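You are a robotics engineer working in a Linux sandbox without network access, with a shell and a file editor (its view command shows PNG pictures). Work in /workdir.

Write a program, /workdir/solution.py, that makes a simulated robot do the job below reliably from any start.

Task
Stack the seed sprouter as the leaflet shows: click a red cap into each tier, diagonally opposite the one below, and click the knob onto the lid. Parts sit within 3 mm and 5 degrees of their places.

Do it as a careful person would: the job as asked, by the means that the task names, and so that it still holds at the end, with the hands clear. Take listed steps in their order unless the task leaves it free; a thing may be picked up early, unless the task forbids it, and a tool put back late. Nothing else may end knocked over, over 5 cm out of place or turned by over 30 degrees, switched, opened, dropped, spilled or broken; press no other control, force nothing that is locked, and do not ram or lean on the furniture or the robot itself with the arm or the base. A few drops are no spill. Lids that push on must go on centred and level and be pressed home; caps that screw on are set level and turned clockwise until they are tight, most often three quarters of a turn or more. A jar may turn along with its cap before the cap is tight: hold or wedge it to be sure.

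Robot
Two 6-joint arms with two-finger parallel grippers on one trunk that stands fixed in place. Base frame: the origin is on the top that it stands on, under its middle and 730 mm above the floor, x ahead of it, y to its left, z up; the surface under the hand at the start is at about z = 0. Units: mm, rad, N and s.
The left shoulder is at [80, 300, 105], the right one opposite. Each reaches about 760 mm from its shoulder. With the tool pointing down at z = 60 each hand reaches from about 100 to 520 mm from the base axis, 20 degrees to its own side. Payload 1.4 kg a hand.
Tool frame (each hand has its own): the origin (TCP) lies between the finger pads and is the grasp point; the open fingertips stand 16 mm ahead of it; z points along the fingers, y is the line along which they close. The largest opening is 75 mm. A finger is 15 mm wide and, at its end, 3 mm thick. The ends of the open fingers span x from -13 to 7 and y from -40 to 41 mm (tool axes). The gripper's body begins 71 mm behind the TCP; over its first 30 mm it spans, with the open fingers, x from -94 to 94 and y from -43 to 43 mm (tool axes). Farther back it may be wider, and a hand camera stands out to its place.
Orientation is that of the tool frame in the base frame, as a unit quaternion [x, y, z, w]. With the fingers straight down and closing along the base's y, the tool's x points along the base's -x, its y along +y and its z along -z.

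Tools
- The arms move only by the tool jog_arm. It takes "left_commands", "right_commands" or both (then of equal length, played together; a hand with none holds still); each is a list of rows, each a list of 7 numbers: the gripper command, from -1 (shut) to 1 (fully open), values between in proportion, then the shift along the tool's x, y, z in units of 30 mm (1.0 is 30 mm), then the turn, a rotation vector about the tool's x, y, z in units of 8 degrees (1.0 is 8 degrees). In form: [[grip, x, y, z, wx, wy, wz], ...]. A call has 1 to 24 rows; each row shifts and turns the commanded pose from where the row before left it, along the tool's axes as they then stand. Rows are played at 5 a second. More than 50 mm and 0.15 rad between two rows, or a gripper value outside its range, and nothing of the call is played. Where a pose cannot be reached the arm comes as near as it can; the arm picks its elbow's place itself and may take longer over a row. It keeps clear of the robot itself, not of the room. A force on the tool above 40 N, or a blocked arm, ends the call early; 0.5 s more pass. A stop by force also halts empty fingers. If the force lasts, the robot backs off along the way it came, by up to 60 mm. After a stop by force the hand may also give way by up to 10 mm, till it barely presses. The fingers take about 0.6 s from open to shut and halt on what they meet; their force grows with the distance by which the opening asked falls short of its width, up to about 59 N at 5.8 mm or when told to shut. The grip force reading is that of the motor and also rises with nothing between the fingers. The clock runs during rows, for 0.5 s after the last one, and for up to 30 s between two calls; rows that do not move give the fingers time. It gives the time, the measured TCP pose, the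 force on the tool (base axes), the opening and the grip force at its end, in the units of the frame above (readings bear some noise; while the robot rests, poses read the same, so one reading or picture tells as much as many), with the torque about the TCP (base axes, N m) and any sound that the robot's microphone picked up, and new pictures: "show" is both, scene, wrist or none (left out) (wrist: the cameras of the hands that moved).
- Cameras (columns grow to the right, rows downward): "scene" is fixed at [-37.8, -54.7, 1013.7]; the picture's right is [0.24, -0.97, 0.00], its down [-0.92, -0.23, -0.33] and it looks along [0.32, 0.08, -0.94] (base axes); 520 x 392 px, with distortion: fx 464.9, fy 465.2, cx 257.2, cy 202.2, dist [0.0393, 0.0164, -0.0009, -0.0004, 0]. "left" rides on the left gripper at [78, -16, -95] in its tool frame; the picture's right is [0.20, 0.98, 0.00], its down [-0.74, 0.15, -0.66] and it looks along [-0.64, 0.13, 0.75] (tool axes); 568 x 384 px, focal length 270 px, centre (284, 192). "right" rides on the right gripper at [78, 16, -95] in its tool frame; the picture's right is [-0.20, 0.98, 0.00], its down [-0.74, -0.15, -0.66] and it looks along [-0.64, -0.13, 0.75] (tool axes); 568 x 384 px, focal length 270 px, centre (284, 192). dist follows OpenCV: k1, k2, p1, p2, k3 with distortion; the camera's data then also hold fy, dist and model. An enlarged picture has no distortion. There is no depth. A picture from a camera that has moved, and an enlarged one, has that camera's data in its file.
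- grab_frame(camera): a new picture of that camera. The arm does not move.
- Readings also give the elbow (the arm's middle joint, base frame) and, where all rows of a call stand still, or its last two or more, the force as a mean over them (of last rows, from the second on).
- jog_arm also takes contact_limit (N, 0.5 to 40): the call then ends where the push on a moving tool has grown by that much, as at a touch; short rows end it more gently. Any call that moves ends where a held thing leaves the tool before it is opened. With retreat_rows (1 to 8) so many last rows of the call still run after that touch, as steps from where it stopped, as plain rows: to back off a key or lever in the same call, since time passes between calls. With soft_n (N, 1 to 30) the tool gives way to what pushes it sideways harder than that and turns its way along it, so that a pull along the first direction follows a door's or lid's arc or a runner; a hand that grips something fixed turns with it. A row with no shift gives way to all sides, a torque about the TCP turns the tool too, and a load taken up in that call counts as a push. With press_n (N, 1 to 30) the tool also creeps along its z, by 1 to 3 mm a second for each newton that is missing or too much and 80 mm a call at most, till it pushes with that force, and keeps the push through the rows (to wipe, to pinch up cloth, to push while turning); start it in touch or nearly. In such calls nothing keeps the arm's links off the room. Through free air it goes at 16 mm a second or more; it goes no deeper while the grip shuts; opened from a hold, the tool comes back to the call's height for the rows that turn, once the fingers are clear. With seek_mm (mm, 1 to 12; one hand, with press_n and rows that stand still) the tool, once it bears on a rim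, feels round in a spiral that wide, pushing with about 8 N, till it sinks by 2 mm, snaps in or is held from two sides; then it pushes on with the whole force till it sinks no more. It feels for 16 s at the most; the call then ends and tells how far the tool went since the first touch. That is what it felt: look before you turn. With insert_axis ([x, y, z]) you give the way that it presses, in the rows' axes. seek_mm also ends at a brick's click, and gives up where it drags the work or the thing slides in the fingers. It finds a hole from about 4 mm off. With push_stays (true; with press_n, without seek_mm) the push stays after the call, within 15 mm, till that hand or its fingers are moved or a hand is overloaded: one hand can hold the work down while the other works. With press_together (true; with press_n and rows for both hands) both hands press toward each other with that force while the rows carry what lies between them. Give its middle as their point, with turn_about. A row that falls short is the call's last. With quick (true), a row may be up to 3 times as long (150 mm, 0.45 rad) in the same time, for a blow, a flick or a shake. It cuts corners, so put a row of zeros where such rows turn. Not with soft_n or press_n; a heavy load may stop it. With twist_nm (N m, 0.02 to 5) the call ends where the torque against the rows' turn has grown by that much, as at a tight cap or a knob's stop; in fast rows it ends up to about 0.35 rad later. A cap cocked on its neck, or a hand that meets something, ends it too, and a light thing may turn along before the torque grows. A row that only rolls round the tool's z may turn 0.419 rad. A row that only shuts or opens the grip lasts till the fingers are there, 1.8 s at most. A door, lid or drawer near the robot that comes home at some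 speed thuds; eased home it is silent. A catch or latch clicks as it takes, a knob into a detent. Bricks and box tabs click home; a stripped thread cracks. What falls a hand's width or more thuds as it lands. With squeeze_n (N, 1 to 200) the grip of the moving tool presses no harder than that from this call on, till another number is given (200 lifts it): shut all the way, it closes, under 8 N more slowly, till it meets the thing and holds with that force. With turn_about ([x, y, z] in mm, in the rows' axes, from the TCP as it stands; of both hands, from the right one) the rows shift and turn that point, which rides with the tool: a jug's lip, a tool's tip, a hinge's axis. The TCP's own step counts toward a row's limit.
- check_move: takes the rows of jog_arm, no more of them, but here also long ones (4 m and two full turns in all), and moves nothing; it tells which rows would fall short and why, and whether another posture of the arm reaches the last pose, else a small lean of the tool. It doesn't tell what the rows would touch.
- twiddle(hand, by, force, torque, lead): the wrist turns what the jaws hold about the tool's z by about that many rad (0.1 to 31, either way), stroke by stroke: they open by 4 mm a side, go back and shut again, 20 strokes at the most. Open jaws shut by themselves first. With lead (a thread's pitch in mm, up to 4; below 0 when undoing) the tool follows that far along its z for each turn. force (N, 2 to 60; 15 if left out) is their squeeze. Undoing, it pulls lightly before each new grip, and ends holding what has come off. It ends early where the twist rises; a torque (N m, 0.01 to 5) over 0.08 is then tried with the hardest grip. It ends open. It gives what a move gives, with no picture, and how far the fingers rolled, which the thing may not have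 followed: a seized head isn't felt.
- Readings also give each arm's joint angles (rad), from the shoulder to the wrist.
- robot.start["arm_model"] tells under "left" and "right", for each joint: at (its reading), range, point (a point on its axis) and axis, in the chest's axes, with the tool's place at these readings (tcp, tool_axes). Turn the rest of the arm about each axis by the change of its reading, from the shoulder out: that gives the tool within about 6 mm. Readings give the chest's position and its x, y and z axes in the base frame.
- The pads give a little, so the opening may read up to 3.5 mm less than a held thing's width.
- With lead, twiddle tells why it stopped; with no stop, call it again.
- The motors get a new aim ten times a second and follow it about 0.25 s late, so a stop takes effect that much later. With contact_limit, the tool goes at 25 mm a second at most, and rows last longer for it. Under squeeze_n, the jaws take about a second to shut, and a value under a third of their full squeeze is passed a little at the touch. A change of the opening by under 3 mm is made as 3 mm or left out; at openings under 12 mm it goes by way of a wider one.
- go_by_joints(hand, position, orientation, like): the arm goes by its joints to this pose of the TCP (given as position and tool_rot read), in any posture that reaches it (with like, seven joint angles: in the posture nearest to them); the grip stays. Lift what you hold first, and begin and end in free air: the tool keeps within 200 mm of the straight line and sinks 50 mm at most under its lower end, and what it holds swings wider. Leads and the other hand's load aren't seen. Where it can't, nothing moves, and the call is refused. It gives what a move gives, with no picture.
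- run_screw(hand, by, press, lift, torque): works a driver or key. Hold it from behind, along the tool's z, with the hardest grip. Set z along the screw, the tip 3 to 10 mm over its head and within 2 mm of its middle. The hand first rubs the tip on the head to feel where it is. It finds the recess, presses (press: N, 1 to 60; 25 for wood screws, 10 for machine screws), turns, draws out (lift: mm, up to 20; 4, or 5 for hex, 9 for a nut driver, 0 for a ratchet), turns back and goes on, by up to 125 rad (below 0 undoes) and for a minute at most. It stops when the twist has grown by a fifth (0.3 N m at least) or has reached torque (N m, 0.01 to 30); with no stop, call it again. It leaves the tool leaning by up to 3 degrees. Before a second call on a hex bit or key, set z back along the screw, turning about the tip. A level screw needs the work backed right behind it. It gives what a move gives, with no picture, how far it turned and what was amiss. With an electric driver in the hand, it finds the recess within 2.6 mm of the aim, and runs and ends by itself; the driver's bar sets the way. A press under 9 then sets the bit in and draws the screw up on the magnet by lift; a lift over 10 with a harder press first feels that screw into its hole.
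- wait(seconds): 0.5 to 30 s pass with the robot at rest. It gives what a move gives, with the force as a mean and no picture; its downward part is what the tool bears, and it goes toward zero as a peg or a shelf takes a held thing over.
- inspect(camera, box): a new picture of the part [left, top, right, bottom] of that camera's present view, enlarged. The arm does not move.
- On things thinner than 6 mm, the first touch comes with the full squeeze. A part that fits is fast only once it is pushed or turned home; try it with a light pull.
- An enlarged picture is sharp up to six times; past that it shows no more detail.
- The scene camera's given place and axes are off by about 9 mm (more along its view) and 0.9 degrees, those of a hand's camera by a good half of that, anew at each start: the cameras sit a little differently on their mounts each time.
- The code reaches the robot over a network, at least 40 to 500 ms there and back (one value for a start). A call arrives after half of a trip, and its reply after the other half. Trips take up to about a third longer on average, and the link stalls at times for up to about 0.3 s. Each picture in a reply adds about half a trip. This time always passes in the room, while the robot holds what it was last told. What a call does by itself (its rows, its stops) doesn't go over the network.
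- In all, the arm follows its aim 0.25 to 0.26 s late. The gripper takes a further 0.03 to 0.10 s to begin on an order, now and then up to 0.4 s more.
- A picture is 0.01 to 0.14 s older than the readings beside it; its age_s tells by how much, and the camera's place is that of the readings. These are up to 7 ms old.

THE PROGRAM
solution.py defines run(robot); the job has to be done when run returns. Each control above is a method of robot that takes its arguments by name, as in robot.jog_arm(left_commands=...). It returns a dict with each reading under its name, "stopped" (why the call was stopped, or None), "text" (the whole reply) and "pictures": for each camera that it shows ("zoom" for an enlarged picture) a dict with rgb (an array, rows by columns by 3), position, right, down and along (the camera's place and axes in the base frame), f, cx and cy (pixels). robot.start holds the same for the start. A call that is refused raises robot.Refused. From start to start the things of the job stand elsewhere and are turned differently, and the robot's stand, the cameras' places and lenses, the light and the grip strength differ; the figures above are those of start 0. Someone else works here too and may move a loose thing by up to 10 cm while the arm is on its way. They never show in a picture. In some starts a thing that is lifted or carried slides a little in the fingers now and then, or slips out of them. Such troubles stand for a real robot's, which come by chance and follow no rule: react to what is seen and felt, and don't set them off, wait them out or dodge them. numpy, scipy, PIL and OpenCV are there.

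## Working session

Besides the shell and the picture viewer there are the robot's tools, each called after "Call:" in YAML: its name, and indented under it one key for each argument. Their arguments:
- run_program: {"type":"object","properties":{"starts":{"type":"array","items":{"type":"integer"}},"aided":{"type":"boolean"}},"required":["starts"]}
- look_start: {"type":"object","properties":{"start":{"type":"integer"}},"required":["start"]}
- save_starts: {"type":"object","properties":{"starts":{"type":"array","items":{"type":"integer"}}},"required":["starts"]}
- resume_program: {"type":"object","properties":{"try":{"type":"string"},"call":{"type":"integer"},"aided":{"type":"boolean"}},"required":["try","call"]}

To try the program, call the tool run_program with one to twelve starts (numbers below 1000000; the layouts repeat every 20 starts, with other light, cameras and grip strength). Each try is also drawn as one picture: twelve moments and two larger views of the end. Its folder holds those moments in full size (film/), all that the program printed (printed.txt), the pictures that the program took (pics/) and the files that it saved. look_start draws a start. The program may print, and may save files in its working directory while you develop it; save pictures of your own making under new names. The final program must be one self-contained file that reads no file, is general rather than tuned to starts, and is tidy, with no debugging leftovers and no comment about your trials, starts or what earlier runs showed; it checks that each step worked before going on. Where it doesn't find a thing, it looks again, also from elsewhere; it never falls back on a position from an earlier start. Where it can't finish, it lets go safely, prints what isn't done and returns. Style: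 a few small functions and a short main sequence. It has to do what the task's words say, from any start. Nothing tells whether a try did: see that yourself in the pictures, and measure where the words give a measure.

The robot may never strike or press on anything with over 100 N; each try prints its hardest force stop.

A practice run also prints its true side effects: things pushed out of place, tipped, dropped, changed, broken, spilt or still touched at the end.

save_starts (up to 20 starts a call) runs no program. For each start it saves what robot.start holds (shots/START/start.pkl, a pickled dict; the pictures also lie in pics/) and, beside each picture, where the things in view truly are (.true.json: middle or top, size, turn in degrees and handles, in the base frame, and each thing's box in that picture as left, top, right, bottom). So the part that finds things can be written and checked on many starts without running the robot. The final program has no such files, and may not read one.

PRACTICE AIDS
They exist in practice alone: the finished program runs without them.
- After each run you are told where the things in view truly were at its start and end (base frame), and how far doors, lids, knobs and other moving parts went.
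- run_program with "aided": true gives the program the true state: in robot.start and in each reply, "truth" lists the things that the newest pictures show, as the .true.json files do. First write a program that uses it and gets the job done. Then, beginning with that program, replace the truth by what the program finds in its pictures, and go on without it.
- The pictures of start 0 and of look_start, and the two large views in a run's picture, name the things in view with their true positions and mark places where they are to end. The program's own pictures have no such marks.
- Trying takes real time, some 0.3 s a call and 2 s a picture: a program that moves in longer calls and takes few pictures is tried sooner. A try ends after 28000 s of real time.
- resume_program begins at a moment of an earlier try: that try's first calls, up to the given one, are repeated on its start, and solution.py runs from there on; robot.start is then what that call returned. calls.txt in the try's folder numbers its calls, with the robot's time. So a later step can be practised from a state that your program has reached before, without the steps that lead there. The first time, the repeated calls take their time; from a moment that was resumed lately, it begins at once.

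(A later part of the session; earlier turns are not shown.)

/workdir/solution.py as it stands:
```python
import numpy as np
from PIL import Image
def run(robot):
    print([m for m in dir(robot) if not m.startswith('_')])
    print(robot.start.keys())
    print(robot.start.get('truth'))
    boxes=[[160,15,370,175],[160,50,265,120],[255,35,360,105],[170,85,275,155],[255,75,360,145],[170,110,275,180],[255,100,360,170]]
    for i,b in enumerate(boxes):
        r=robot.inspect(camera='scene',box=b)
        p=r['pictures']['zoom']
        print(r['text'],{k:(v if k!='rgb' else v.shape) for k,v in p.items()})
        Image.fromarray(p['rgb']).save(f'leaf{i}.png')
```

Call:
run_program:
  starts: [3]
  aided: true

```text
start 3: the program ran to its end; ended at 5 s after 7 calls; force stops 0; side effects: none; picture: runs/002_start3/film.png
truly, at the start (base frame, mm): sprouter base middle [324.0, -239.0, 25.0], turned -55.0 degrees; sprouting tier middle [259.0, 36.0, 32.0], turned -80.0 degrees; sprouting tier middle [467.0, 149.0, 32.0], turned -12.0 degrees; sprouting tier middle [256.0, -460.0, 32.0], turned 74.0 degrees; sprouter lid middle [442.0, -550.0, 22.0], turned 19.0 degrees; siphon cap middle [160.0, 196.0, 9.0], turned 30.0 degrees; siphon cap middle [362.0, -34.0, 9.0], turned 178.0 degrees; siphon cap middle [178.0, -562.0, 9.0], turned -32.0 degrees; sprouter knob middle [320.0, -570.0, 24.0], turned -90.0 degrees; sprouter tray board middle [345.0, 100.0, 5.0], turned -90.0 degrees; sprouter lid board middle [345.0, -500.0, 5.0], turned -90.0 degrees
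truly, at the end (base frame, mm): sprouter base middle [324.0, -239.0, 25.0], turned -55.0 degrees; sprouting tier middle [259.0, 36.0, 32.0], turned -80.0 degrees; sprouting tier middle [467.0, 149.0, 32.0], turned -12.0 degrees; sprouting tier middle [256.0, -460.0, 32.0], turned 74.0 degrees; sprouter lid middle [442.0, -550.0, 22.0], turned 19.0 degrees; siphon cap middle [160.0, 196.0, 9.0], turned 30.0 degrees; siphon cap middle [362.0, -34.0, 9.0], turned 178.0 degrees; siphon cap middle [178.0, -562.0, 9.0], turned -32.0 degrees; sprouter knob middle [320.0, -570.0, 24.0], turned -90.0 degrees; sprouter tray board middle [345.0, 100.0, 5.0], turned -90.0 degrees; sprouter lid board middle [345.0, -500.0, 5.0], turned -90.0 degrees
, 24.0], 'size': [30.0, 30.0, 28.0], 'yaw': -90.0, 'tilt': 0, 'foot_top_z': [10.0, 38.0]}, {'name': 'sprouter tray board', 'centre': [345.0, 100.0, 5.0], 'size': [240.0, 300.0, 10.0], 'yaw': -90.0, 'tilt': 0, 'foot_top_z': [0.0, 10.0]}, {'name': 'sprouter lid board', 'centre': [345.0, -500.0, 5.0], 'size': [240.0, 300.0, 10.0], 'yaw': -90.0, 'tilt': 0, 'foot_top_z': [0.0, 10.0]}]
2.47 times; it has an f, cx and cy of its own {'position': array([  46.5,  -69.9, 1112.6]), 'right': array([-0.1937, -0.9811,  0.    ]), 'down': array([-0.9403,  0.1856, -0.2852]), 'along': array([ 0.2798, -0.0552, -0.9585]), 'f': 1187.7, 'cx': 240.6, 'cy': 458.3, 'age_s': 0.089, 'rgb': (392, 520, 3)}
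4.97 times; it has an f, cx and cy of its own {'position': array([  46.5,  -69.9, 1112.6]), 'right': array([-0.1937, -0.9811,  0.    ]), 'down': array([-0.9403,  0.1856, -0.2852]), 'along': array([ 0.2798, -0.0552, -0.9585]), 'f': 2391.7, 'cx': 481.2, 'cy': 775.2, 'age_s': 0.076, 'rgb': (392, 520, 3)}
4.97 times; it has an f, cx and cy of its own {'position': array([  46.5,  -69.9, 1112.6]), 'right': array([-0.1937, -0.9811,  0.    ]), 'down': array([-0.9403,  0.1856, -0.2852]), 'along': array([ 0.2798, -0.0552, -0.9585]), 'f': 2391.7, 'cx': 10.9, 'cy': 849.0, 'age_s': 0.07, 'rgb': (392, 520, 3)}
4.96 times; it has an f, cx and cy of its own {'position': array([  46.5,  -69.9, 1112.6]), 'right': array([-0.1937, -0.9811,  0.    ]), 'down': array([-0.9403,  0.1856, -0.2852]), 'along': array([ 0.2798, -0.0552, -0.9585]), 'f': 2387.9, 'cx': 431.6, 'cy': 602.2, 'age_s': 0.124, 'rgb': (392, 520, 3)}
4.96 times; it has an f, cx and cy of its own {'position': array([  46.5,  -69.9, 1112.6]), 'right': array([-0.1937, -0.9811,  0.    ]), 'down': array([-0.9403,  0.1856, -0.2852]), 'along': array([ 0.2798, -0.0552, -0.9585]), 'f': 2387.9, 'cx': 10.9, 'cy': 651.4, 'age_s': 0.064, 'rgb': (392, 520, 3)}
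4.96 times; it has an f, cx and cy of its own {'position': array([  46.5,  -69.9, 1112.6]), 'right': array([-0.1937, -0.9811,  0.    ]), 'down': array([-0.9403,  0.1856, -0.2852]), 'along': array([ 0.2798, -0.0552, -0.9585]), 'f': 2386.1, 'cx': 431.7, 'cy': 478.7, 'age_s': 0.078, 'rgb': (392, 520, 3)}
4.96 times; it has an f, cx and cy of its own {'position': array([  46.5,  -69.9, 1112.6]), 'right': array([-0.1937, -0.9811,  0.    ]), 'down': array([-0.9403,  0.1856, -0.2852]), 'along': array([ 0.2798, -0.0552, -0.9585]), 'f': 2387.9, 'cx': 10.9, 'cy': 528.2, 'age_s': 0.125, 'rgb': (392, 520, 3)}
```

```bash
cd /workdir; ls runs/002_start3 runs/002_start3/*; head -c 1500 runs/002_start3/printed.txt; python3 -c "
import cv2,numpy as np,glob
f=sorted(glob.glob('runs/002_start3/leaf*.png'))
print(f)
im=[cv2.imread(x) for x in f]
cv2.imwrite('tmp/a.png',cv2.resize(np.vstack([np.hstack(im[1:3]),np.hstack(im[5:7])]),None,fx=1.5,fy=1.5,interpolation=cv2.INTER_CUBIC))
"
```

```text
runs/002_start3/calls.txt
runs/002_start3/film.png
runs/002_start3/leaf0.png
runs/002_start3/leaf1.png
runs/002_start3/leaf2.png
runs/002_start3/leaf3.png
runs/002_start3/leaf4.png
runs/002_start3/leaf5.png
runs/002_start3/leaf6.png
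runs/002_start3/printed.txt
runs/002_start3/solution.py

runs/002_start3:
calls.txt
film
film.png
leaf0.png
leaf1.png
leaf2.png
leaf3.png
leaf4.png
leaf5.png
leaf6.png
pics
printed.txt
solution.py

runs/002_start3/film:
00_0s.png
01_0s.png
02_0s.png
03_0s.png
04_0s.png
05_0s.png
06_5s.png
07_5s.png
08_5s.png
09_5s.png
10_5s.png
11_5s.png

runs/002_start3/pics:
000_left.json
000_left.png
000_right.json
000_right.png
000_scene.json
000_scene.png
001_zoom.json
001_zoom.png
002_zoom.json
002_zoom.png
003_zoom.json
003_zoom.png
004_zoom.json
004_zoom.png
005_zoom.json
005_zoom.png
006_zoom.json
006_zoom.png
007_zoom.json
007_zoom.png
['Refused', 'start']
dict_keys(['stopped', 'text', 'time', 'left_position', 'left_tool_rot', 'left_ft_force', 'left_moment', 'left_width', 'left_gripper_force', 'left_joint angles', 'left_elbow', 'right_position', 'right_tool_rot', 'right_ft_force', 'right_moment', 'right_width', 'right_gripper_force', 'right_joint angles', 'right_elbow', 'chest position', 'chest axes', 'truth', 'pictures', 'arm_model'])
[{'name': 'sprouter base', 'centre': [324.0, -239.0, 25.0], 'size': [124.0, 124.0, 50.0], 'yaw': -55.0, 'tilt': 0, 'foot_top_z': [0.0, 50.0]}, {'name': 'sprouting tier', 'centre': [259.0, 36.0, 32.0], 'size': [124.0, 124.0, 44.0], 'yaw': -80.0, 'tilt': 0, 'foot_top_z': [10.0, 54.0]}, {'name': 'sprouting tier', 'centre': [467.0, 149.0, 32.0], 'size': [124.0, 124.0, 44.0], 'yaw': -12.0, 'tilt': 0, 'foot_top_z': [10.0, 54.0]}, {'name': 'sprouting tier', 'centre': [256.0, -460.0, 32.0], 'size': [124.0, 124.0, 44.0], 'yaw': 74.0, 'tilt': 0, 'foot_top_z': [10.0, 54.0]}, {'name': 'sprouter lid', 'centre': [442.0, -550.0, 22.0], 'size': [124.0, 124.0, 23.0], 'yaw': 19.0, 'tilt': 0, 'foot_top_z': [10.0, 33.0]}, {'name': 'siphon cap', 'centre': [160.0, 196.0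, 9.0], 'size': [18.0, 18.0, 22.0], 'yaw': 30.0, 'tilt': 90, 'foot_top_z': [0.0, 18.0]}, {'name': 'siphon cap', 'centre': [362.0, -34.0, 9.0], 'size': [18.0, 18.0, 22.0], 'yaw': 178.0, 'tilt': 90, 'foot_top_z': [0.0, 18.0]}, {'name': 'siphon cap', 'centre': [178.0, -562.0, 9.0], 'size': [18.0, 18.0, 22.0], 'yaw': -32.0, 'tilt': 90, ['runs/002_start3/leaf0.png', 'runs/002_start3/leaf1.png', 'runs/002_start3/leaf2.png', 'runs/002_start3/leaf3.png', 'runs/002_start3/leaf4.png', 'runs/002_start3/leaf5.png', 'runs/002_start3/leaf6.png']
```

View /workdir/tmp/a.png

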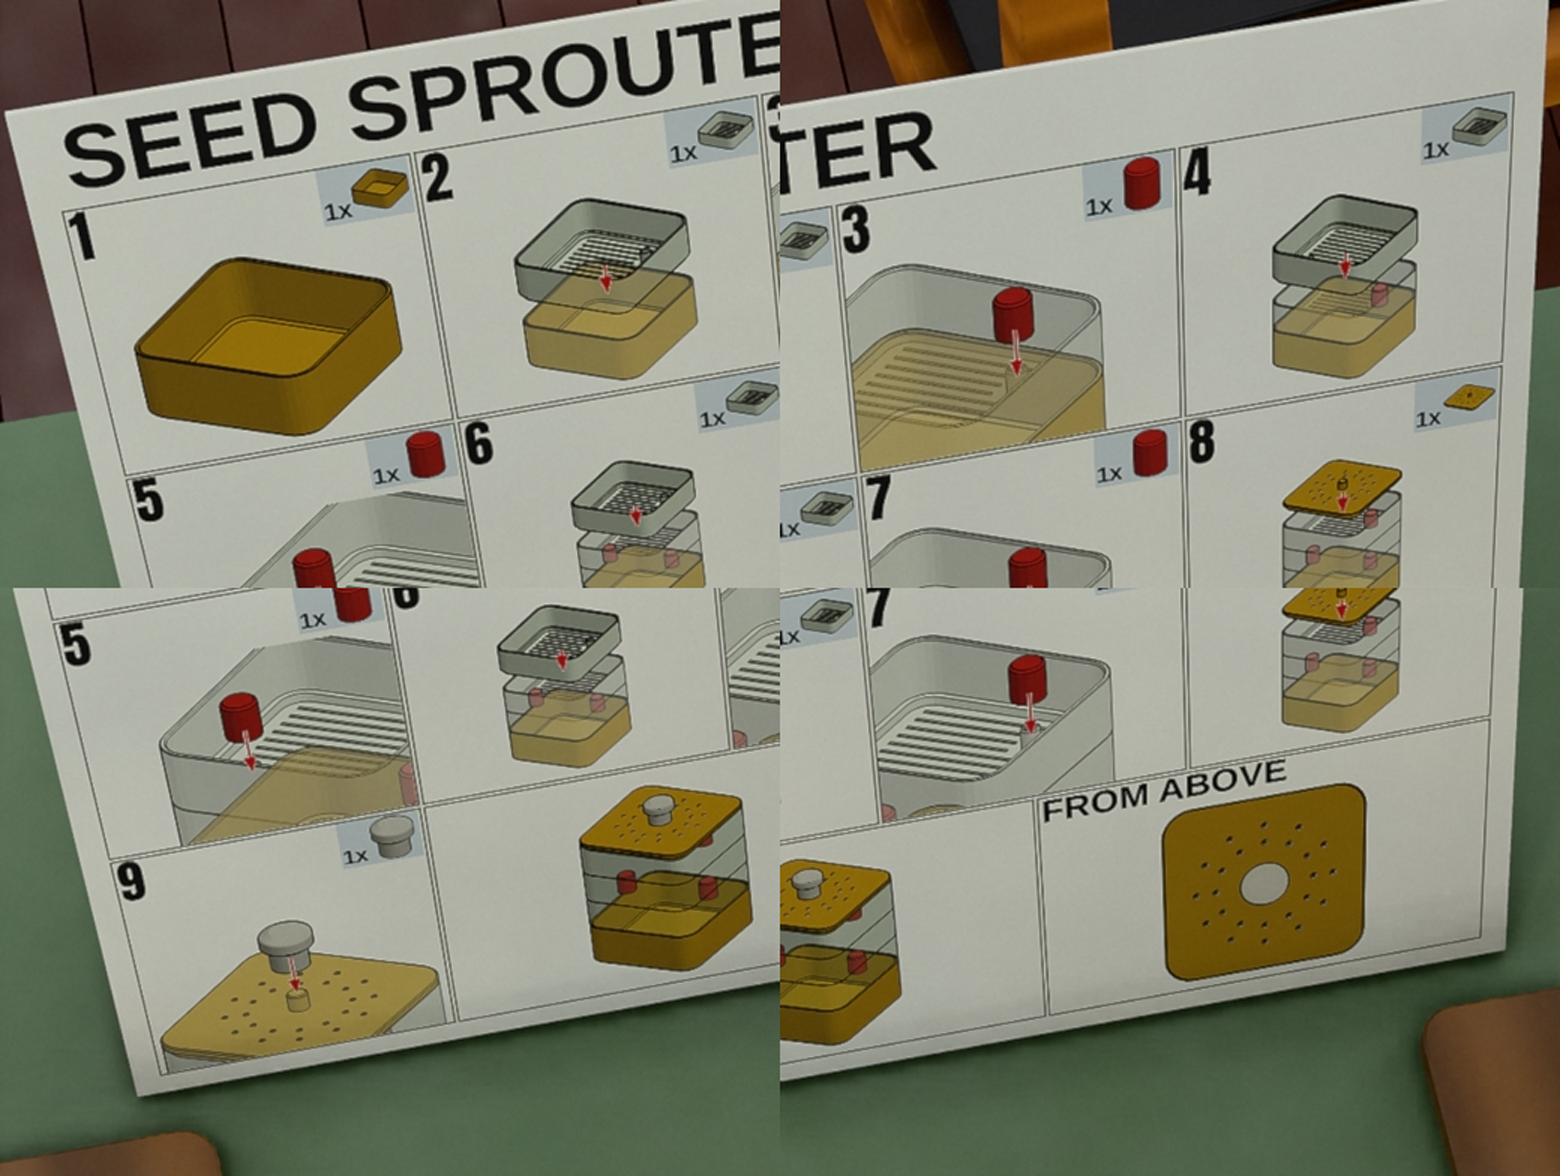

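View /workdir/runs/002_start3/film.png

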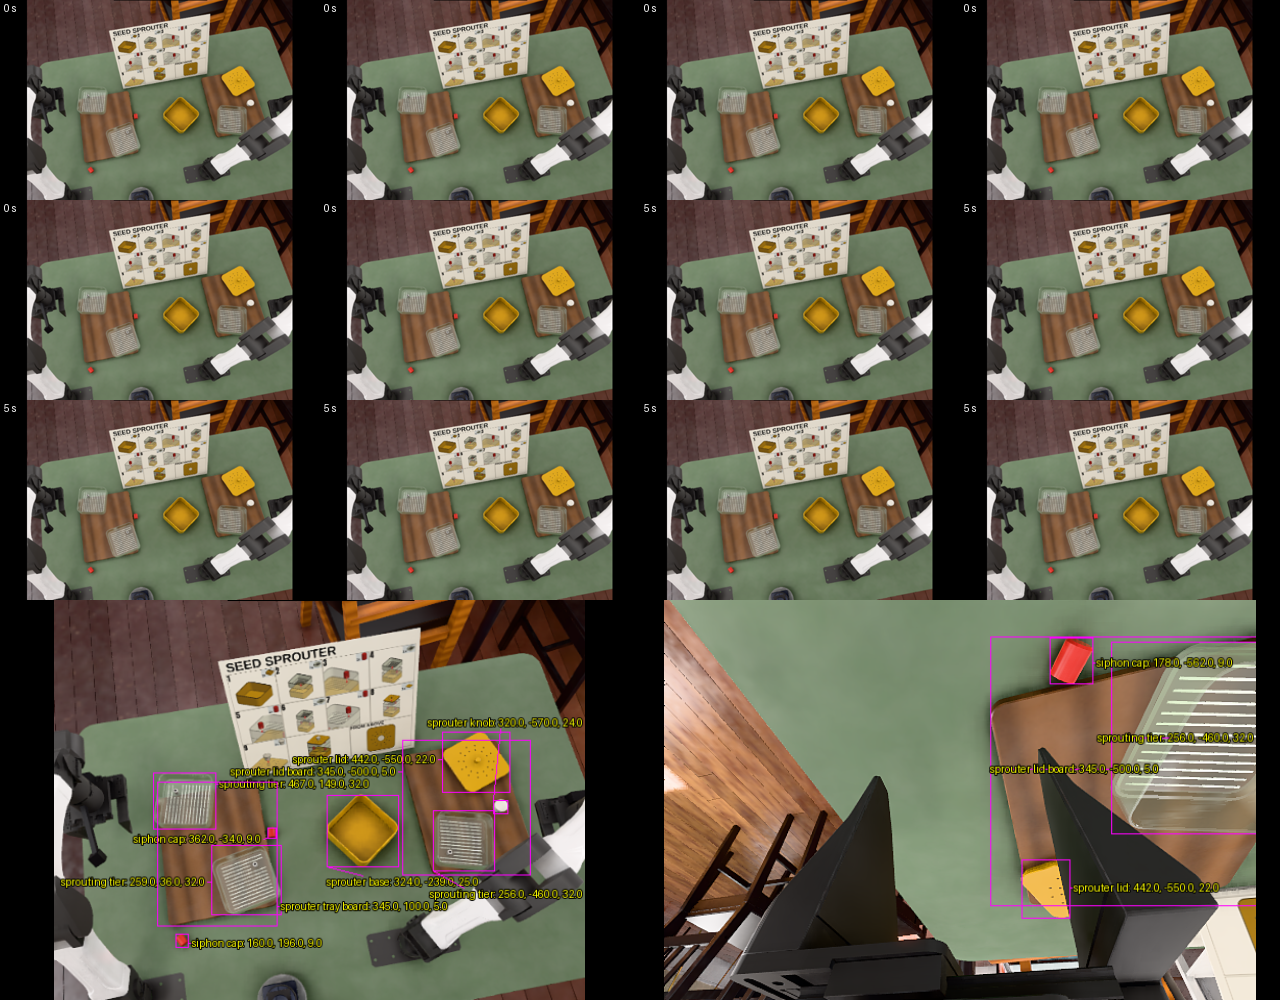

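```bash
cd /workdir; mkdir -p dev; cat > dev/kin.py <<'E'
import numpy as np
from scipy.spatial.transform import Rotation as Rot
def rv(v): return Rot.from_rotvec(v).as_matrix()
def pose(R=None,p=(0,0,0)):
    T=np.eye(4)
    if R is not None: T[:3,:3]=R
    T[:3,3]=p
    return T
def rx(a): return rv([a,0,0])
def ry(a): return rv([0,a,0])
def rz(a): return rv([0,0,a])
DOWN=np.diag([-1.,1,-1])
def down(yaw=0,tilt=0): return rz(yaw)@ry(-tilt)@DOWN
def read_pose(r,h): return pose(Rot.from_quat(r[h+'_tool_rot']).as_matrix(),r[h+'_position'])
def fk_model(start,h,q):
    m=start['arm_model'][h]
    T=np.eye(4)
    for i in range(7):
        if i==2: continue
        a=np.array(m['axis'][i]);a=a/np.linalg.norm(a);p=np.array(m['point'][i])
        R=rv(a*(q[i]-m['at'][i]))
        T=T@pose(R,p-R@p)
    T=T@pose(np.array(m['tool_axes']).T,m['tcp'])
    return pose(np.array(start['chest axes']).T,start['chest position'])@T
def rows_between(A,B,grip,step=40,turn=0.12):
    d=B[:3,3]-A[:3,3]; w=Rot.from_matrix(A[:3,:3].T@B[:3,:3]).as_rotvec()
    n=int(max(1,np.ceil(np.linalg.norm(d)/step),np.ceil(np.linalg.norm(w)/turn)))
    rows=[]
    for i in range(n):
        R=A[:3,:3]@rv(w*i/n)
        rows.append([grip,*(R.T@d/n/30),*(w/n/np.radians(8))])
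    return [[float(x) for x in r] for r in rows]
class SArm:
    def __init__(s,robot,h):
        s.robot=robot;s.h=h;s.cmd=read_pose(robot.start,h);s.grip=1.;s.r=robot.start
    def jog(s,rows,**k):
        for i in range(0,len(rows),24):
            s.r=s.robot.jog_arm(**{s.h+'_commands':rows[i:i+24]},**k)
        return s.r
    def go(s,T,hold=0,step=40,**k):
        r=s.jog(rows_between(s.cmd,T,s.grip,step)+[[s.grip,0,0,0,0,0,0]]*hold,**k); s.cmd=T.copy()
        s.report(); return r
    def report(s):
        M=read_pose(s.r,s.h);T=s.cmd
        print(s.h,'t',s.r['time'],'cmd',T[:3,3].round(1),'err',(M[:3,3]-T[:3,3]).round(1),np.degrees(Rot.from_matrix(M[:3,:3]@T[:3,:3].T).as_rotvec()).round(1),'F',s.r[s.h+'_ft_force'],'q',s.r[s.h+'_joint angles'],s.r['stopped'])
E
cat > dev/e1.py <<'E'
import pickle
def run(robot):
    log=[]
    def keep(tag,r): log.append((tag,r))
    R=SArm(robot,'right');L=SArm(robot,'left')
    def zoom(cam,c,z,tag):
        W,H=(520,392) if cam=='scene' else (568,384)
        b=[c[0]-W/z/2,c[1]-H/z/2,c[0]+W/z/2,c[1]+H/z/2]
        try: keep(tag,robot.inspect(camera=cam,box=[int(x) for x in b]))
        except robot.Refused as e: print('refused',e)
    def proj(p,X):
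        d=np.array(X)-p['position']; return p['cx']+p['f']*(d@p['right'])/(d@p['along']),p['cy']+p['f']*(d@p['down'])/(d@p['along'])
    def look(A,X,z,tag):
        r=robot.grab_frame(camera=A.h);keep(tag,r)
        zoom(A.h,proj(r['pictures'][A.h],X),z,tag+'z')
    keep('start',robot.start)
    # persistence of the command
    for i in range(3): R.go(R.cmd)
    print(R.r['text'])
    R.go(pose(down(0,0),[398,-295,150]))
    R.go(pose(down(0.5,0),[300,-240,130]))
    look(R,[268,-252,20],2,'tier_a')
    R.go(pose(down(0.0,np.radians(-20)),[300,-252,90]))
    look(R,[268,-252,20],1.5,'tier_b')
    R.go(pose(down(0.0,np.radians(10)),[230,-252,100]))
    look(R,[268,-252,20],1.5,'tier_c')
    R.go(pose(down(0.0,0),[330,-392,90]))
    look(R,[341,-392,24],4,'knob')
    R.go(pose(down(0.0,0),[440,-330,90]))
    look(R,[472,-330,22],2,'lid')
    R.go(pose(down(0.8,0),[260,-60,130]))
    look(R,[276,-36,25],1.5,'base')
    L.go(pose(down(0.3,0),[380,390,80]))
    look(L,[379,402,19],6,'cap')
    L.go(pose(down(-1.2,0),[380,390,80]))
    look(L,[379,402,19],6,'cap2')
    L.go(pose(down(1.8,0),[380,390,80]))
    look(L,[379,402,19],6,'cap3')
    pickle.dump(log,open('log.pkl','wb'))
E
cat dev/kin.py dev/e1.py > solution.py
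```

```text
(no output)
```

Call:
run_program:
  starts: [5]
  aided: true

```text
start 5: the program ran to its end; ended at 33 s after 32 calls; force stops 0; side effects: none; picture: runs/003_start5/film.png
truly, at the start (base frame, mm): sprouter base middle [276.0, -36.0, 25.0], turned 15.0 degrees; sprouting tier middle [268.0, 252.0, 32.0], turned -90.0 degrees; sprouting tier middle [446.0, 291.0, 32.0], turned 176.0 degrees; sprouting tier middle [268.0, -252.0, 32.0], turned -90.0 degrees; sprouter lid middle [472.0, -330.0, 22.0], turned 32.0 degrees; siphon cap middle [162.0, 389.0, 9.0], turned 72.0 degrees; siphon cap middle [379.0, 402.0, 19.0], turned -71.0 degrees; siphon cap middle [155.0, -349.0, 9.0], turned 78.0 degrees; sprouter knob middle [341.0, -392.0, 24.0], turned -124.0 degrees; sprouter tray board middle [345.0, 300.0, 5.0], turned -90.0 degrees; sprouter lid board middle [345.0, -300.0, 5.0], turned -90.0 degrees; leaflet middle [612.0, -14.0, 133.0], turned -90.0 degrees
truly, at the end (base frame, mm): sprouter base middle [276.0, -36.0, 25.0], turned 15.0 degrees; sprouting tier middle [268.0, 252.0, 32.0], turned -90.0 degrees; sprouting tier middle [446.0, 291.0, 32.0], turned 176.0 degrees; sprouting tier middle [268.0, -252.0, 32.0], turned -90.0 degrees; sprouter lid middle [472.0, -330.0, 22.0], turned 32.0 degrees; siphon cap middle [162.0, 389.0, 9.0], turned 72.0 degrees; siphon cap middle [379.0, 402.0, 19.0], turned -71.0 degrees; siphon cap middle [155.0, -349.0, 9.0], turned 78.0 degrees; sprouter knob middle [341.0, -392.0, 24.0], turned -124.0 degrees; sprouter tray board middle [345.0, 300.0, 5.0], turned -90.0 degrees; sprouter lid board middle [345.0, -300.0, 5.0], turned -90.0 degrees; leaflet middle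 [612.0, -14.0, 133.0], turned -90.0 degrees
 [0.  0.3 0. ] [-0.  -0.1 -0. ] F [0.3, -0.4, 0.1] q [0.009, 0.457, 0.0, 1.29, 1.424, 1.562, 0.014] None
time: 2.8
left_position: [396.9, 295.3, 113.3]
left_tool_rot: [-0.002, 1.0, -0.004, -0.008]
left_ft_force: [-1.1, 0.5, 0.4]
left_mean force: [-0.09, -0.23, 0.07]
left_moment: [0.04, -0.01, -0.01]
left_width: 75.0
left_gripper_force: 0.0
left_joint angles: [0.009, 0.44, 0.0, 1.337, 1.381, 1.562, 0.012]
left_elbow: [192.2, 299.0, 343.9]
right_position: [397.0, -295.1, 119.1]
right_tool_rot: [0.003, 1.0, 0.004, -0.015]
right_ft_force: [0.3, -0.4, 0.1]
right_mean force: [0.34, -0.02, 0.19]
right_moment: [0.04, -0.02, 0.01]
right_width: 75.0
right_gripper_force: 0.2
right_joint angles: [0.009, 0.457, 0.0, 1.29, 1.424, 1.562, 0.014]
right_elbow: [197.0, -299.2, 341.9]
right joints allow a turn about the tool's z of: [2.094, -2.094]
chest position: [-0.1, 0.0, 105.0]
chest axes: [[1.0, 0.0, 0.0], [0.0, 1.0, 0.0], [0.0, 0.0, 1.0]]
right t 3.8 cmd [ 398. -295.  150.] err [ 1.4  0.1 -4.6] [ 0.2  0.3 -0.1] F [-0.3, -0.4, -0.8] q [0.012, 0.456, 0.0, 1.182, 1.51, 1.567, 0.014] None
right t 5.6 cmd [ 300. -240.  130.] err [-1.2  2.6 -0.2] [ 0.2  0.6 -0.8] F [0.9, 0.7, 0.7] q [0.286, 0.077, 0.0, 1.73, 1.346, 1.564, -0.199] None
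refused -46 is not a number from 0 to 384
right t 8.2 cmd [ 300. -252.   90.] err [-0.6  0.7  0.6] [-0.  -0.5  1.1] F [-1.4, -0.5, -0.5] q [0.15, 0.377, 0.0, 1.627, 1.477, 1.529, 0.124] None
refused -20 is not a number from 0 to 384
right t 10.5 cmd [ 230. -252.  100.] err [-1.3  2.5  0.3] [0.3 0.5 0.1] F [0.8, 0.2, 1.0] q [0.264, -0.36, 0.0, 2.201, 1.138, 1.609, 0.258] None
right t 13.0 cmd [ 330. -392.   90.] err [-2.6  1.2  3.2] [-0.1 -0.3 -0.5] F [-2.0, -0.3, -0.1] q [-0.284, 0.199, 0.0, 1.731, 1.204, 1.571, -0.278] None
right t 15.5 cmd [ 440. -330.   90.] err [-1.6 -1.9  4.6] [-0.1 -0.5  0.1] F [-2.6, -0.3, -1.2] q [-0.075, 0.6, 0.0, 1.161, 1.37, 1.571, -0.077] None
right t 18.7 cmd [260. -60. 130.] err [-0.3 -2.6  0.4] [ 0.9 -0.3  0.2] F [-0.7, -0.9, -1.8] q [0.86, 0.304, 0.0, 1.452, 1.374, 1.564, 0.056] None
left t 20.8 cmd [380. 390.  80.] err [ 2.8 -1.3 -2.3] [-0.2  0.4 -0.4] F [0.4, 0.1, -0.1] q [-0.272, 0.431, 0.0, 1.489, 1.23, 1.569, 0.021] None
left t 24.8 cmd [380. 390.  80.] err [ 0.4  0.9 -2.6] [-0.2  0.9  0.8] F [0.7, 0.0, -0.5] q [-0.148, 0.29, 0.0, 1.682, 1.185, 1.569, -1.335] None
left t 32.2 cmd [380. 390.  80.] err [-1.1  0.  -2.8] [-0.3  0.7 -0.8] F [1.4, 0.6, 0.3] q [-0.407, 0.272, 0.0, 1.707, 1.175, 1.571, 1.382] None
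```

```bash
cd /workdir; cat runs/003_start5/calls.txt | cut -c1-150 | head -8; cat > dev/show.py <<'E'
import pickle,sys,cv2,numpy as np
def montage(ims,cols=3,out='tmp/a.png',scale=1.0):
    H=max(i.shape[0] for i in ims);W=max(i.shape[1] for i in ims)
    ims=[np.pad(i,((0,H-i.shape[0]),(0,W-i.shape[1]),(0,0))) for i in ims]
    while len(ims)%cols: ims.append(np.zeros_like(ims[0]))
    m=np.vstack([np.hstack(ims[i:i+cols]) for i in range(0,len(ims),cols)])
    if scale!=1: m=cv2.resize(m,None,fx=scale,fy=scale,interpolation=cv2.INTER_AREA)
    cv2.imwrite(out,m)
def lab(rgb,t):
    im=np.ascontiguousarray(rgb[:,:,::-1]);cv2.putText(im,t,(5,20),0,0.6,(255,255,0),2);return im
if __name__=='__main__':
    log=pickle.load(open(sys.argv[1]+'/log.pkl','rb'))
    want=sys.argv[2].split(',') if len(sys.argv)>2 else None
    ims=[lab(p['rgb'],t) for t,r in log for c,p in r['pictures'].items() if (want is None and t!='start') or (want and t in want)]
    montage(ims,int(sys.argv[3]) if len(sys.argv)>3 else 3)
E
python3 dev/show.py runs/003_start5 tier_a,tier_b,tier_c,tier_cz,knob,knobz,lidz,basez,capz,cap2z,cap3z,cap3
```

```text
1 0.9 s jog_arm
2 1.8 s jog_arm
3 2.8 s jog_arm
4 3.8 s jog_arm
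5 5.6 s jog_arm
6 5.8 s grab_frame
7 8.2 s jog_arm
8 8.4 s grab_frame
```

View /workdir/tmp/a.png

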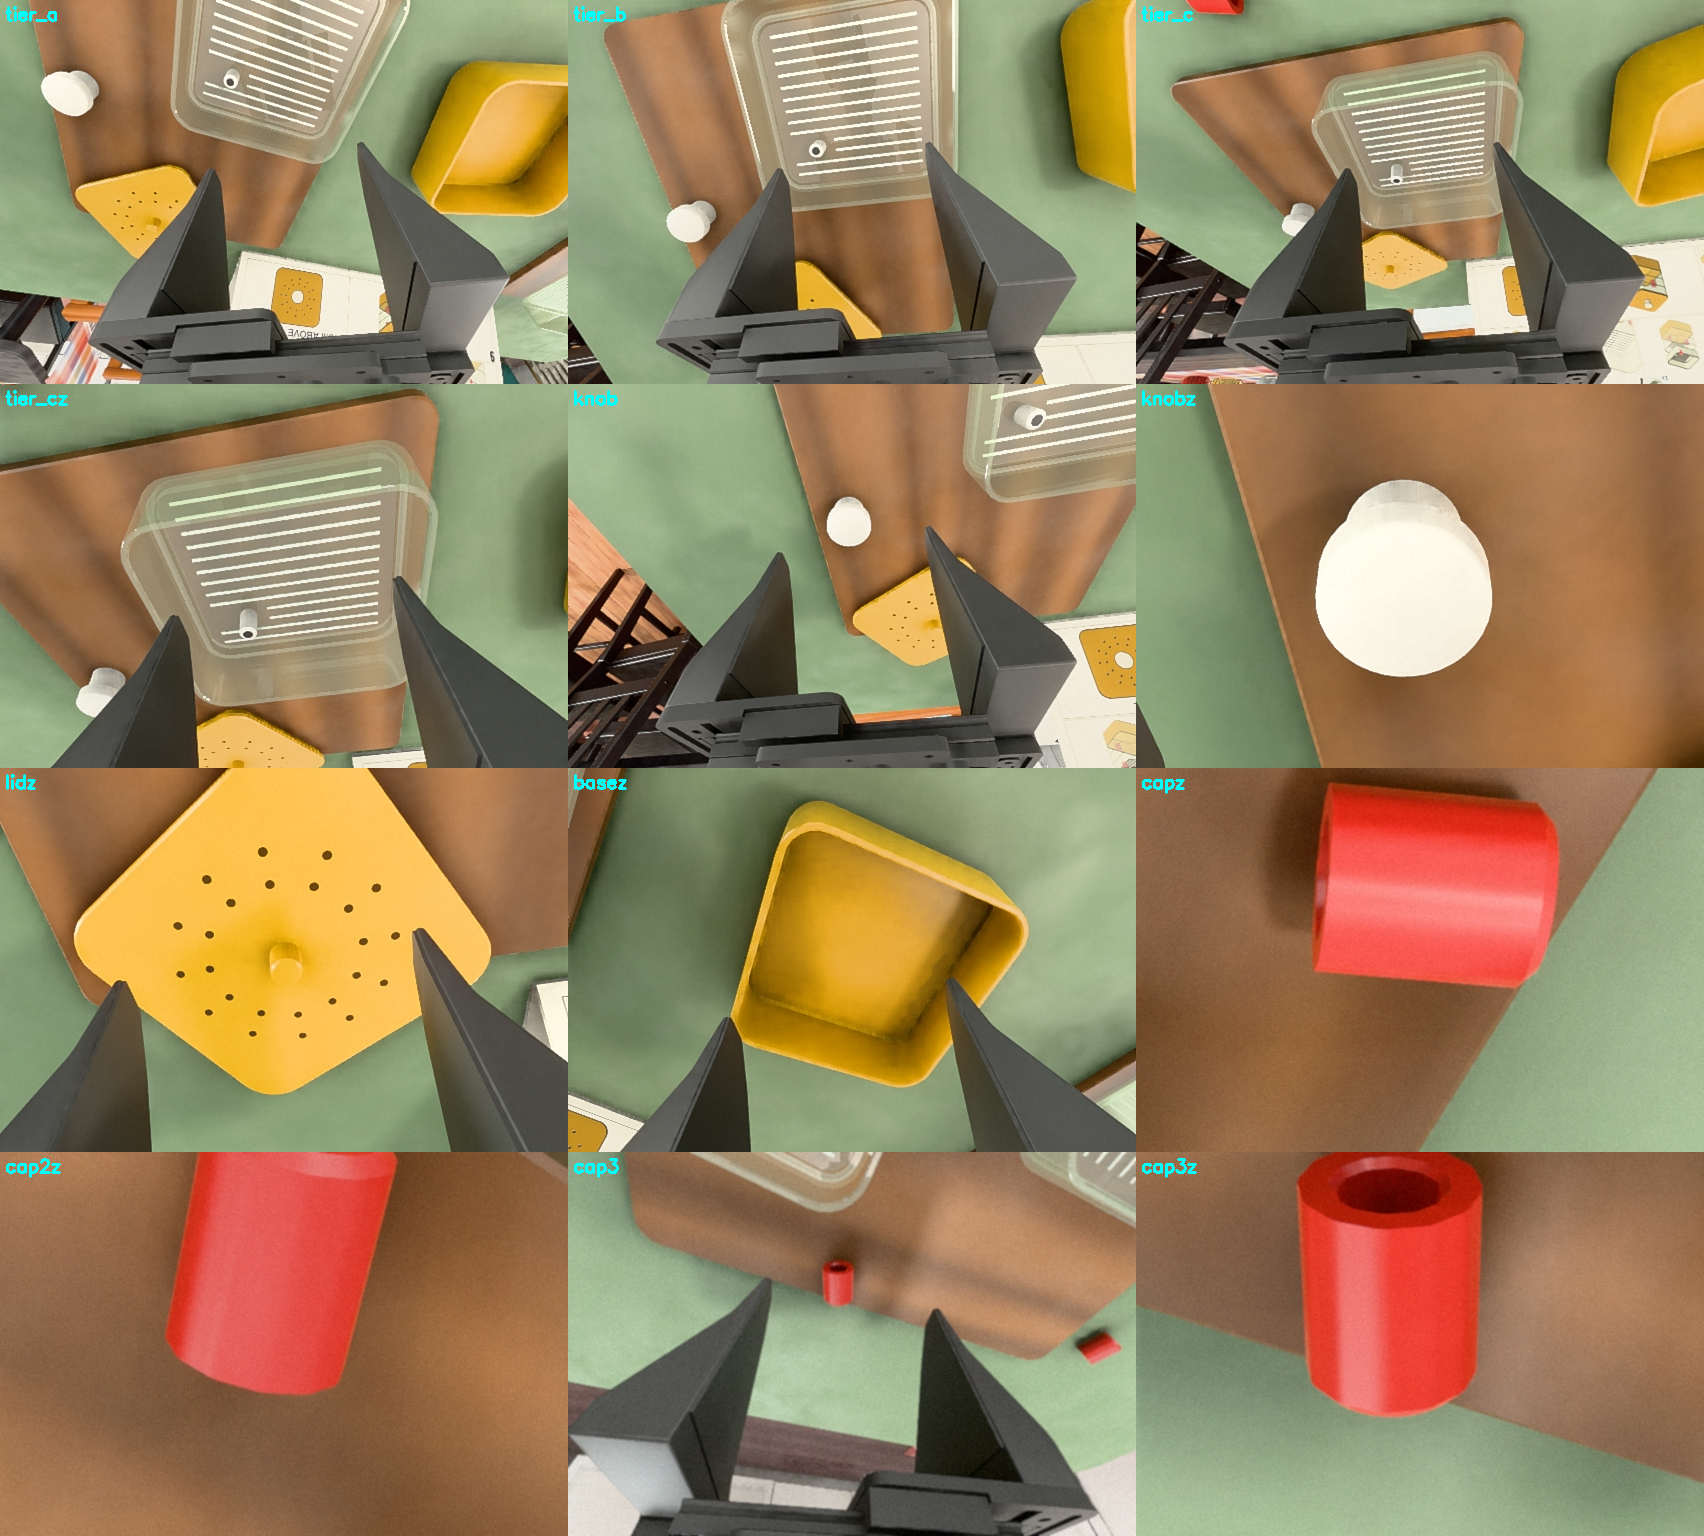

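```bash
cd /workdir; cat >> dev/kin.py <<'E'
G=dict(r2=20.,z2=104.9,l2=264.,l3=252.2,a3=0.2402,l5=73.9,l6=166.4,off=44.)
SIDE={'left':1,'right':-1}
def fk(h,q,g=G):
    s=SIDE[h]
    T=pose(rz(-s*q[0]),[60,300*s,0])@pose(ry(q[1]),[g['r2'],0,g['z2']])@pose(ry(q[3]-g['a3']),[0,0,g['l2']])
    T=T@pose(ry(q[4]+g['a3']),[0,0,g['l3']])@pose(rx(-s*(q[5]-np.pi/2)),[0,0,g['l5']])@pose(rz(-s*q[6]),[0,0,0])
    return T@pose(None,[g['off'],0,g['l6']])
LO=np.array([-2.583,-1.535,0,0.035,-1.535,0.035,-2.059]);HI=np.array([3.019,2.059,0,3.054,1.535,3.106,2.059])
def ik(h,T,g=G):
    s=SIDE[h];R=T[:3,:3]
    W=T[:3,3]-g['off']*R[:,0]-g['l6']*R[:,2]-[60,300*s,g['z2']]
    a=np.arctan2(W[1],W[0]);z=rz(-a)@R[:,2]
    th=np.arctan2(z[0],z[2])%(2*np.pi);b=-np.arcsin(z[1])
    M=(rz(a)@ry(th)@rx(b)).T@R;c=np.arctan2(M[1,0],M[0,0])
    u=np.hypot(W[0],W[1])-g['r2']-g['l5']*np.sin(th);v=W[2]-g['l5']*np.cos(th)
    k=(u*u+v*v-g['l2']**2-g['l3']**2)/(2*g['l2']*g['l3'])
    if abs(k)>1: return None
    e=np.arccos(k);q2=np.arctan2(u,v)-np.arctan2(g['l3']*np.sin(e),g['l2']+g['l3']*k)
    return np.array([-s*a,q2,0,e+g['a3'],th-q2-e-g['a3'],np.pi/2-s*b,-s*c])
def margin(q): return -1 if q is None else np.delete(np.minimum(q-LO,HI-q),2).min()
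E
cat > tmp/t.py <<'E'
import sys;sys.path.insert(0,'dev')
from kin import *
import pickle
from scipy.optimize import least_squares
D=[]
for s in range(20):
    d=pickle.load(open(f'shots/{s}/start.pkl','rb'))
    for h in SIDE: D.append((h,d[h+'_joint angles'],read_pose(d,h)))
import re
for l in open('runs/003_start5/printed.txt'):
    m=re.match(r'(\w+) t .* cmd \[(.*?)\] err \[(.*?)\] .* q (\[.*?\])',l)
    if m:
        p=np.array(m[2].split(),float)+np.array(m[3].split(),float); print(m[1],(fk(m[1],eval(m[4]))[:3,3]-p).round(1))
for h,q,T in D[::3]:
    F=fk(h,q);print(h,(F[:3,3]-T[:3,3]).round(1),np.degrees(Rot.from_matrix(F[:3,:3]@T[:3,:3].T).as_rotvec()).round(2),(ik(h,T)-q).round(3))
log=pickle.load(open('runs/003_start5/log.pkl','rb'))
print(log[1][1].keys(),log[1][1]['text'])
for s in range(0,20,2):
    d=pickle.load(open(f'shots/{s}/start.pkl','rb'))
    for h in SIDE:
        p=d['pictures'][h];C=pose(np.array([p['right'],p['down'],p['along']]).T,p['position']);X=np.linalg.inv(read_pose(d,h))@C
        print(s,h,X[:3,3].round(1),X[:3,2].round(3),X[:3,0].round(3),p['f'],p['cx'],p['cy'],p.get('dist'))
E
python3 tmp/t.py
```

```text
right [ 0.1  0.2 -0.1]
right [ 0.1  0.2 -0.1]
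right [ 0.1  0.2 -0.1]
right [-0.3  0.2 -0.1]
right [-0.  -0.3 -0.5]
right [-0.3 -0.  -0.3]
right [-0.   0.1 -0.2]
right [ 0.   0.1 -0.1]
right [-0.1  0.   0. ]
right [-0.4 -0.4 -0.5]
left [ 0.2  0.1 -0.3]
left [ 0.2 -0.2 -0.1]
left [-0.3  0.3 -0.4]
left [-0.1 -0.1 -0.2] [-0.04  0.09  0.  ] [ 0.    -0.001  0.     0.    -0.001  0.001 -0.   ]
right [-0.   0.2 -0.3] [-0.08 -0.03  0.05] [-0.001  0.001  0.    -0.002  0.002 -0.001 -0.   ]
left [ 0.1 -0.1 -0.1] [-0.04 -0.03  0.06] [ 0.     0.     0.    -0.     0.001  0.001 -0.001]
right [ 0.   0.7 -0.1] [0.15 0.03 0.16] [-0.001 -0.001  0.     0.    -0.     0.003  0.002]
left [-0.1 -0.1 -0.1] [-0.04 -0.03 -0.05] [ 0.     0.001  0.    -0.002  0.001  0.001  0.001]
right [ 0.2 -0.2 -0.4] [0.03 0.08 0.05] [ 0.001 -0.002  0.     0.001 -0.     0.     0.002]
left [-0.2 -0.5 -0.1] [-0.15 -0.03 -0.1 ] [-0.     0.001  0.    -0.002  0.001  0.002  0.002]
right [ 0.1 -0.1 -0.4] [ 0.02 -0.03  0.05] [ 0.     0.     0.    -0.002  0.002  0.     0.001]
left [0.1 0.1 0. ] [ 0.08 -0.09 -0.06] [-0.     0.001  0.    -0.001  0.001 -0.001  0.   ]
right [ 0.2 -0.  -0.3] [-0.01  0.02 -0.07] [ 0.    -0.001  0.     0.     0.    -0.    -0.001]
left [-0.2  0.1 -0. ] [-0.15 -0.03  0.06] [ 0.002  0.001  0.    -0.002  0.001  0.003  0.001]
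right [-0.2  0.   0.1] [ 0.04 -0.09 -0.13] [ 0.001  0.003  0.    -0.003  0.002  0.001 -0.002]
left [-0.2 -0.3 -0.1] [-0.04  0.03 -0.05] [-0.001  0.     0.    -0.001  0.     0.001  0.   ]
right [ 0.1 -0.1 -0.3] [-0.09 -0.03  0.05] [-0.     0.     0.    -0.001  0.002 -0.002  0.   ]
dict_keys(['stopped', 'text', 'taken', 'truth', 'pictures']) taken
0 left [ 77.2 -16.4 -94.6] [-0.643  0.133  0.754] [0.204 0.979 0.001] 270.3 284.0 192.0 None
0 right [ 77.2  18.2 -94.7] [-0.644 -0.133  0.754] [-0.203  0.979 -0.001] 270.3 284.0 192.0 None
2 left [ 78.4 -16.4 -94. ] [-0.644  0.133  0.753] [0.202 0.979 0.001] 270.3 284.0 192.0 None
2 right [ 77.7  14.2 -94.7] [-0.643 -0.131  0.754] [-0.202  0.979 -0.002] 270.3 284.0 192.0 None
4 left [ 77.5 -15.9 -94.6] [-0.642  0.133  0.755] [0.202 0.979 0.   ] 270.3 284.0 192.0 None
4 right [ 79.1  17.  -94.4] [-0.643 -0.133  0.754] [-0.203  0.979 -0.001] 270.3 284.0 192.0 None
6 left [ 77.8 -16.4 -94.3] [-0.643  0.133  0.754] [ 0.202  0.979 -0.001] 270.3 284.0 192.0 None
6 right [ 76.4  15.9 -94.4] [-0.644 -0.134  0.753] [-0.203  0.979  0.001] 270.3 284.0 192.0 None
8 left [ 77.8 -15.6 -94.4] [-0.644  0.132  0.754] [0.203 0.979 0.002] 270.3 284.0 192.0 None
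8 right [ 79.8  16.2 -94.4] [-0.643 -0.135  0.754] [-0.204  0.979  0.   ] 270.3 284.0 192.0 None
10 left [ 77.5 -15.8 -93.9] [-0.642  0.134  0.755] [ 0.203  0.979 -0.001] 270.3 284.0 192.0 None
10 right [ 79.   17.8 -94.5] [-0.643 -0.131  0.755] [-0.201  0.98  -0.002] 270.3 284.0 192.0 None
12 left [ 77.8 -15.7 -94. ] [-0.644  0.133  0.753] [ 0.203  0.979 -0.   ] 270.3 284.0 192.0 None
12 right [ 79.9  16.2 -94.7] [-0.644 -0.133  0.754] [-0.203  0.979 -0.001] 270.3 284.0 192.0 None
14 left [ 78.1 -15.9 -94. ] [-0.644  0.135  0.753] [ 0.203  0.979 -0.002] 270.3 284.0 192.0 None
14 right [ 79.5  15.6 -94.2] [-0.644 -0.131  0.753] [-0.201  0.98  -0.001] 270.3 284.0 192.0 None
16 left [ 78.4 -16.2 -94.4] [-0.643  0.134  0.754] [0.204 0.979 0.   ] 270.3 284.0 192.0 None
16 right [ 78.   14.  -94.2] [-0.644 -0.134  0.754] [-0.204  0.979 -0.001] 270.3 284.0 192.0 None
18 left [ 78.5 -16.4 -94.6] [-0.644  0.132  0.754] [0.202 0.979 0.001] 270.3 284.0 192.0 None
18 right [ 78.1  13.8 -94.8] [-0.643 -0.134  0.754] [-0.202  0.979  0.001] 270.3 284.0 192.0 None
```

```bash
cd /workdir; cat >> dev/kin.py <<'E'
def cam_nom(h):
    s=SIDE[h]
    z=np.array([-0.6434,0.133*s,0.7539]);x=np.array([0.2027*s,0.9792,0]);z/=np.linalg.norm(z);x-=z*(x@z);x/=np.linalg.norm(x)
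    return pose(np.array([x,np.cross(z,x),z]).T,[78,-16*s,-94.5])
def aim(h,X,dist,yaw,tilt,v=110):
    C=cam_nom(h);d=np.array([0,(v-192)/270.3,1]);d/=np.linalg.norm(d)
    pt=C[:3,3]+C[:3,:3]@d*dist;R=down(np.radians(yaw),np.radians(tilt))
    return pose(R,np.array(X)-R@pt)
def jgo(A,T,lift=None):
    q0=ik(A.h,A.cmd);q1=ik(A.h,T)
    if margin(q1)<0: print('UNREACHABLE',T[:3,3],q1);return False
    rows=[];P=A.cmd
    n=int(np.ceil(np.abs(q1-q0).max()/0.1))+1
    for i in range(1,n+1):
        N=fk(A.h,q0+(q1-q0)*i/n);rows+=rows_between(P,N,A.grip);P=N
    A.jog(rows+[[A.grip,0,0,0,0,0,0]]);A.cmd=T.copy();A.report();return True
E
cat > dev/h.py <<'E'
import pickle
class Rec:
    def __init__(s,robot): s.robot=robot;s.log=[('start',robot.start)]
    def zoom(s,cam,c,z,tag,r=None):
        W,H=(520,392) if cam=='scene' else (568,384)
        w,h=W/z/2,H/z/2;c=np.clip(c,[w,h],[W-w,H-h])
        x=s.robot.inspect(camera=cam,box=[int(x) for x in (c[0]-w,c[1]-h,c[0]+w,c[1]+h)])
        if r: x={**r,**x}
        s.log.append((tag,x))
    def save(s): pickle.dump(s.log,open('log.pkl','wb'))
E
cat > dev/e2.py <<'E'
def run(robot):
    K=Rec(robot);R=SArm(robot,'right');L=SArm(robot,'left')
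    def view(A,X,dist,yaw,tilt,z,tag,v=110):
        T=aim(A.h,X,dist,yaw,tilt,v)
        if T[2,3]<45: print('low',tag,T[2,3]);return
        if jgo(A,T): K.zoom(A.h,(284,v),z,tag,A.r)
    jgo(L,pose(down(0,0.3),[330,200,170]))
    jgo(R,pose(down(0.7,0.5),[300,-200,200]))
    X=[300,130,150]
    T=aim('right',X,330,75,55,95);jgo(R,T)
    for yaw in (-10,-100,45):
        jgo(L,pose(down(np.radians(yaw),0.0),[300,130,140]))
        for g in (1.,-1.):
            L.grip=g;L.jog([[g,0,0,0,0,0,0]]*3)
            K.zoom('right',(284,130),1.5,f'g{yaw}_{g}',L.r)
            K.zoom('right',(284,85),5,f'gz{yaw}_{g}',L.r)
    K.zoom('left',(284,150),4,'own_closed',L.r)
    L.grip=1.
    jgo(L,pose(down(0,0.3),[330,350,170]))
    jgo(R,pose(down(0.,0.3),[300,-250,170]))
    t=[268,-252,25]
    view(R,t,220,0,-20,1.7,'t1')
    view(R,t,220,90,-20,1.7,'t2')
    view(R,t,220,-60,-10,1.7,'t3')
    view(R,t,220,80,25,1.7,'t4')
    view(R,t,220,-60,20,1.7,'t5')
    jgo(R,pose(down(0.,0.3),[300,-300,170]))
    t=[472,-330,22]
    view(R,t,220,0,-10,1.7,'l1')
    view(R,t,220,0,30,1.7,'l2')
    view(R,t,220,60,10,1.7,'l3')
    view(R,t,220,-60,10,1.7,'l4')
    t=[276,-36,25]
    jgo(R,pose(down(0.,0.3),[300,-200,170]))
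    view(R,t,230,50,-15,1.7,'b1')
    view(R,t,230,120,15,1.7,'b2')
    view(R,t,230,0,15,1.7,'b3')
    K.save()
E
cat dev/kin.py dev/h.py dev/e2.py > solution.py
```

```text
(no output)
```

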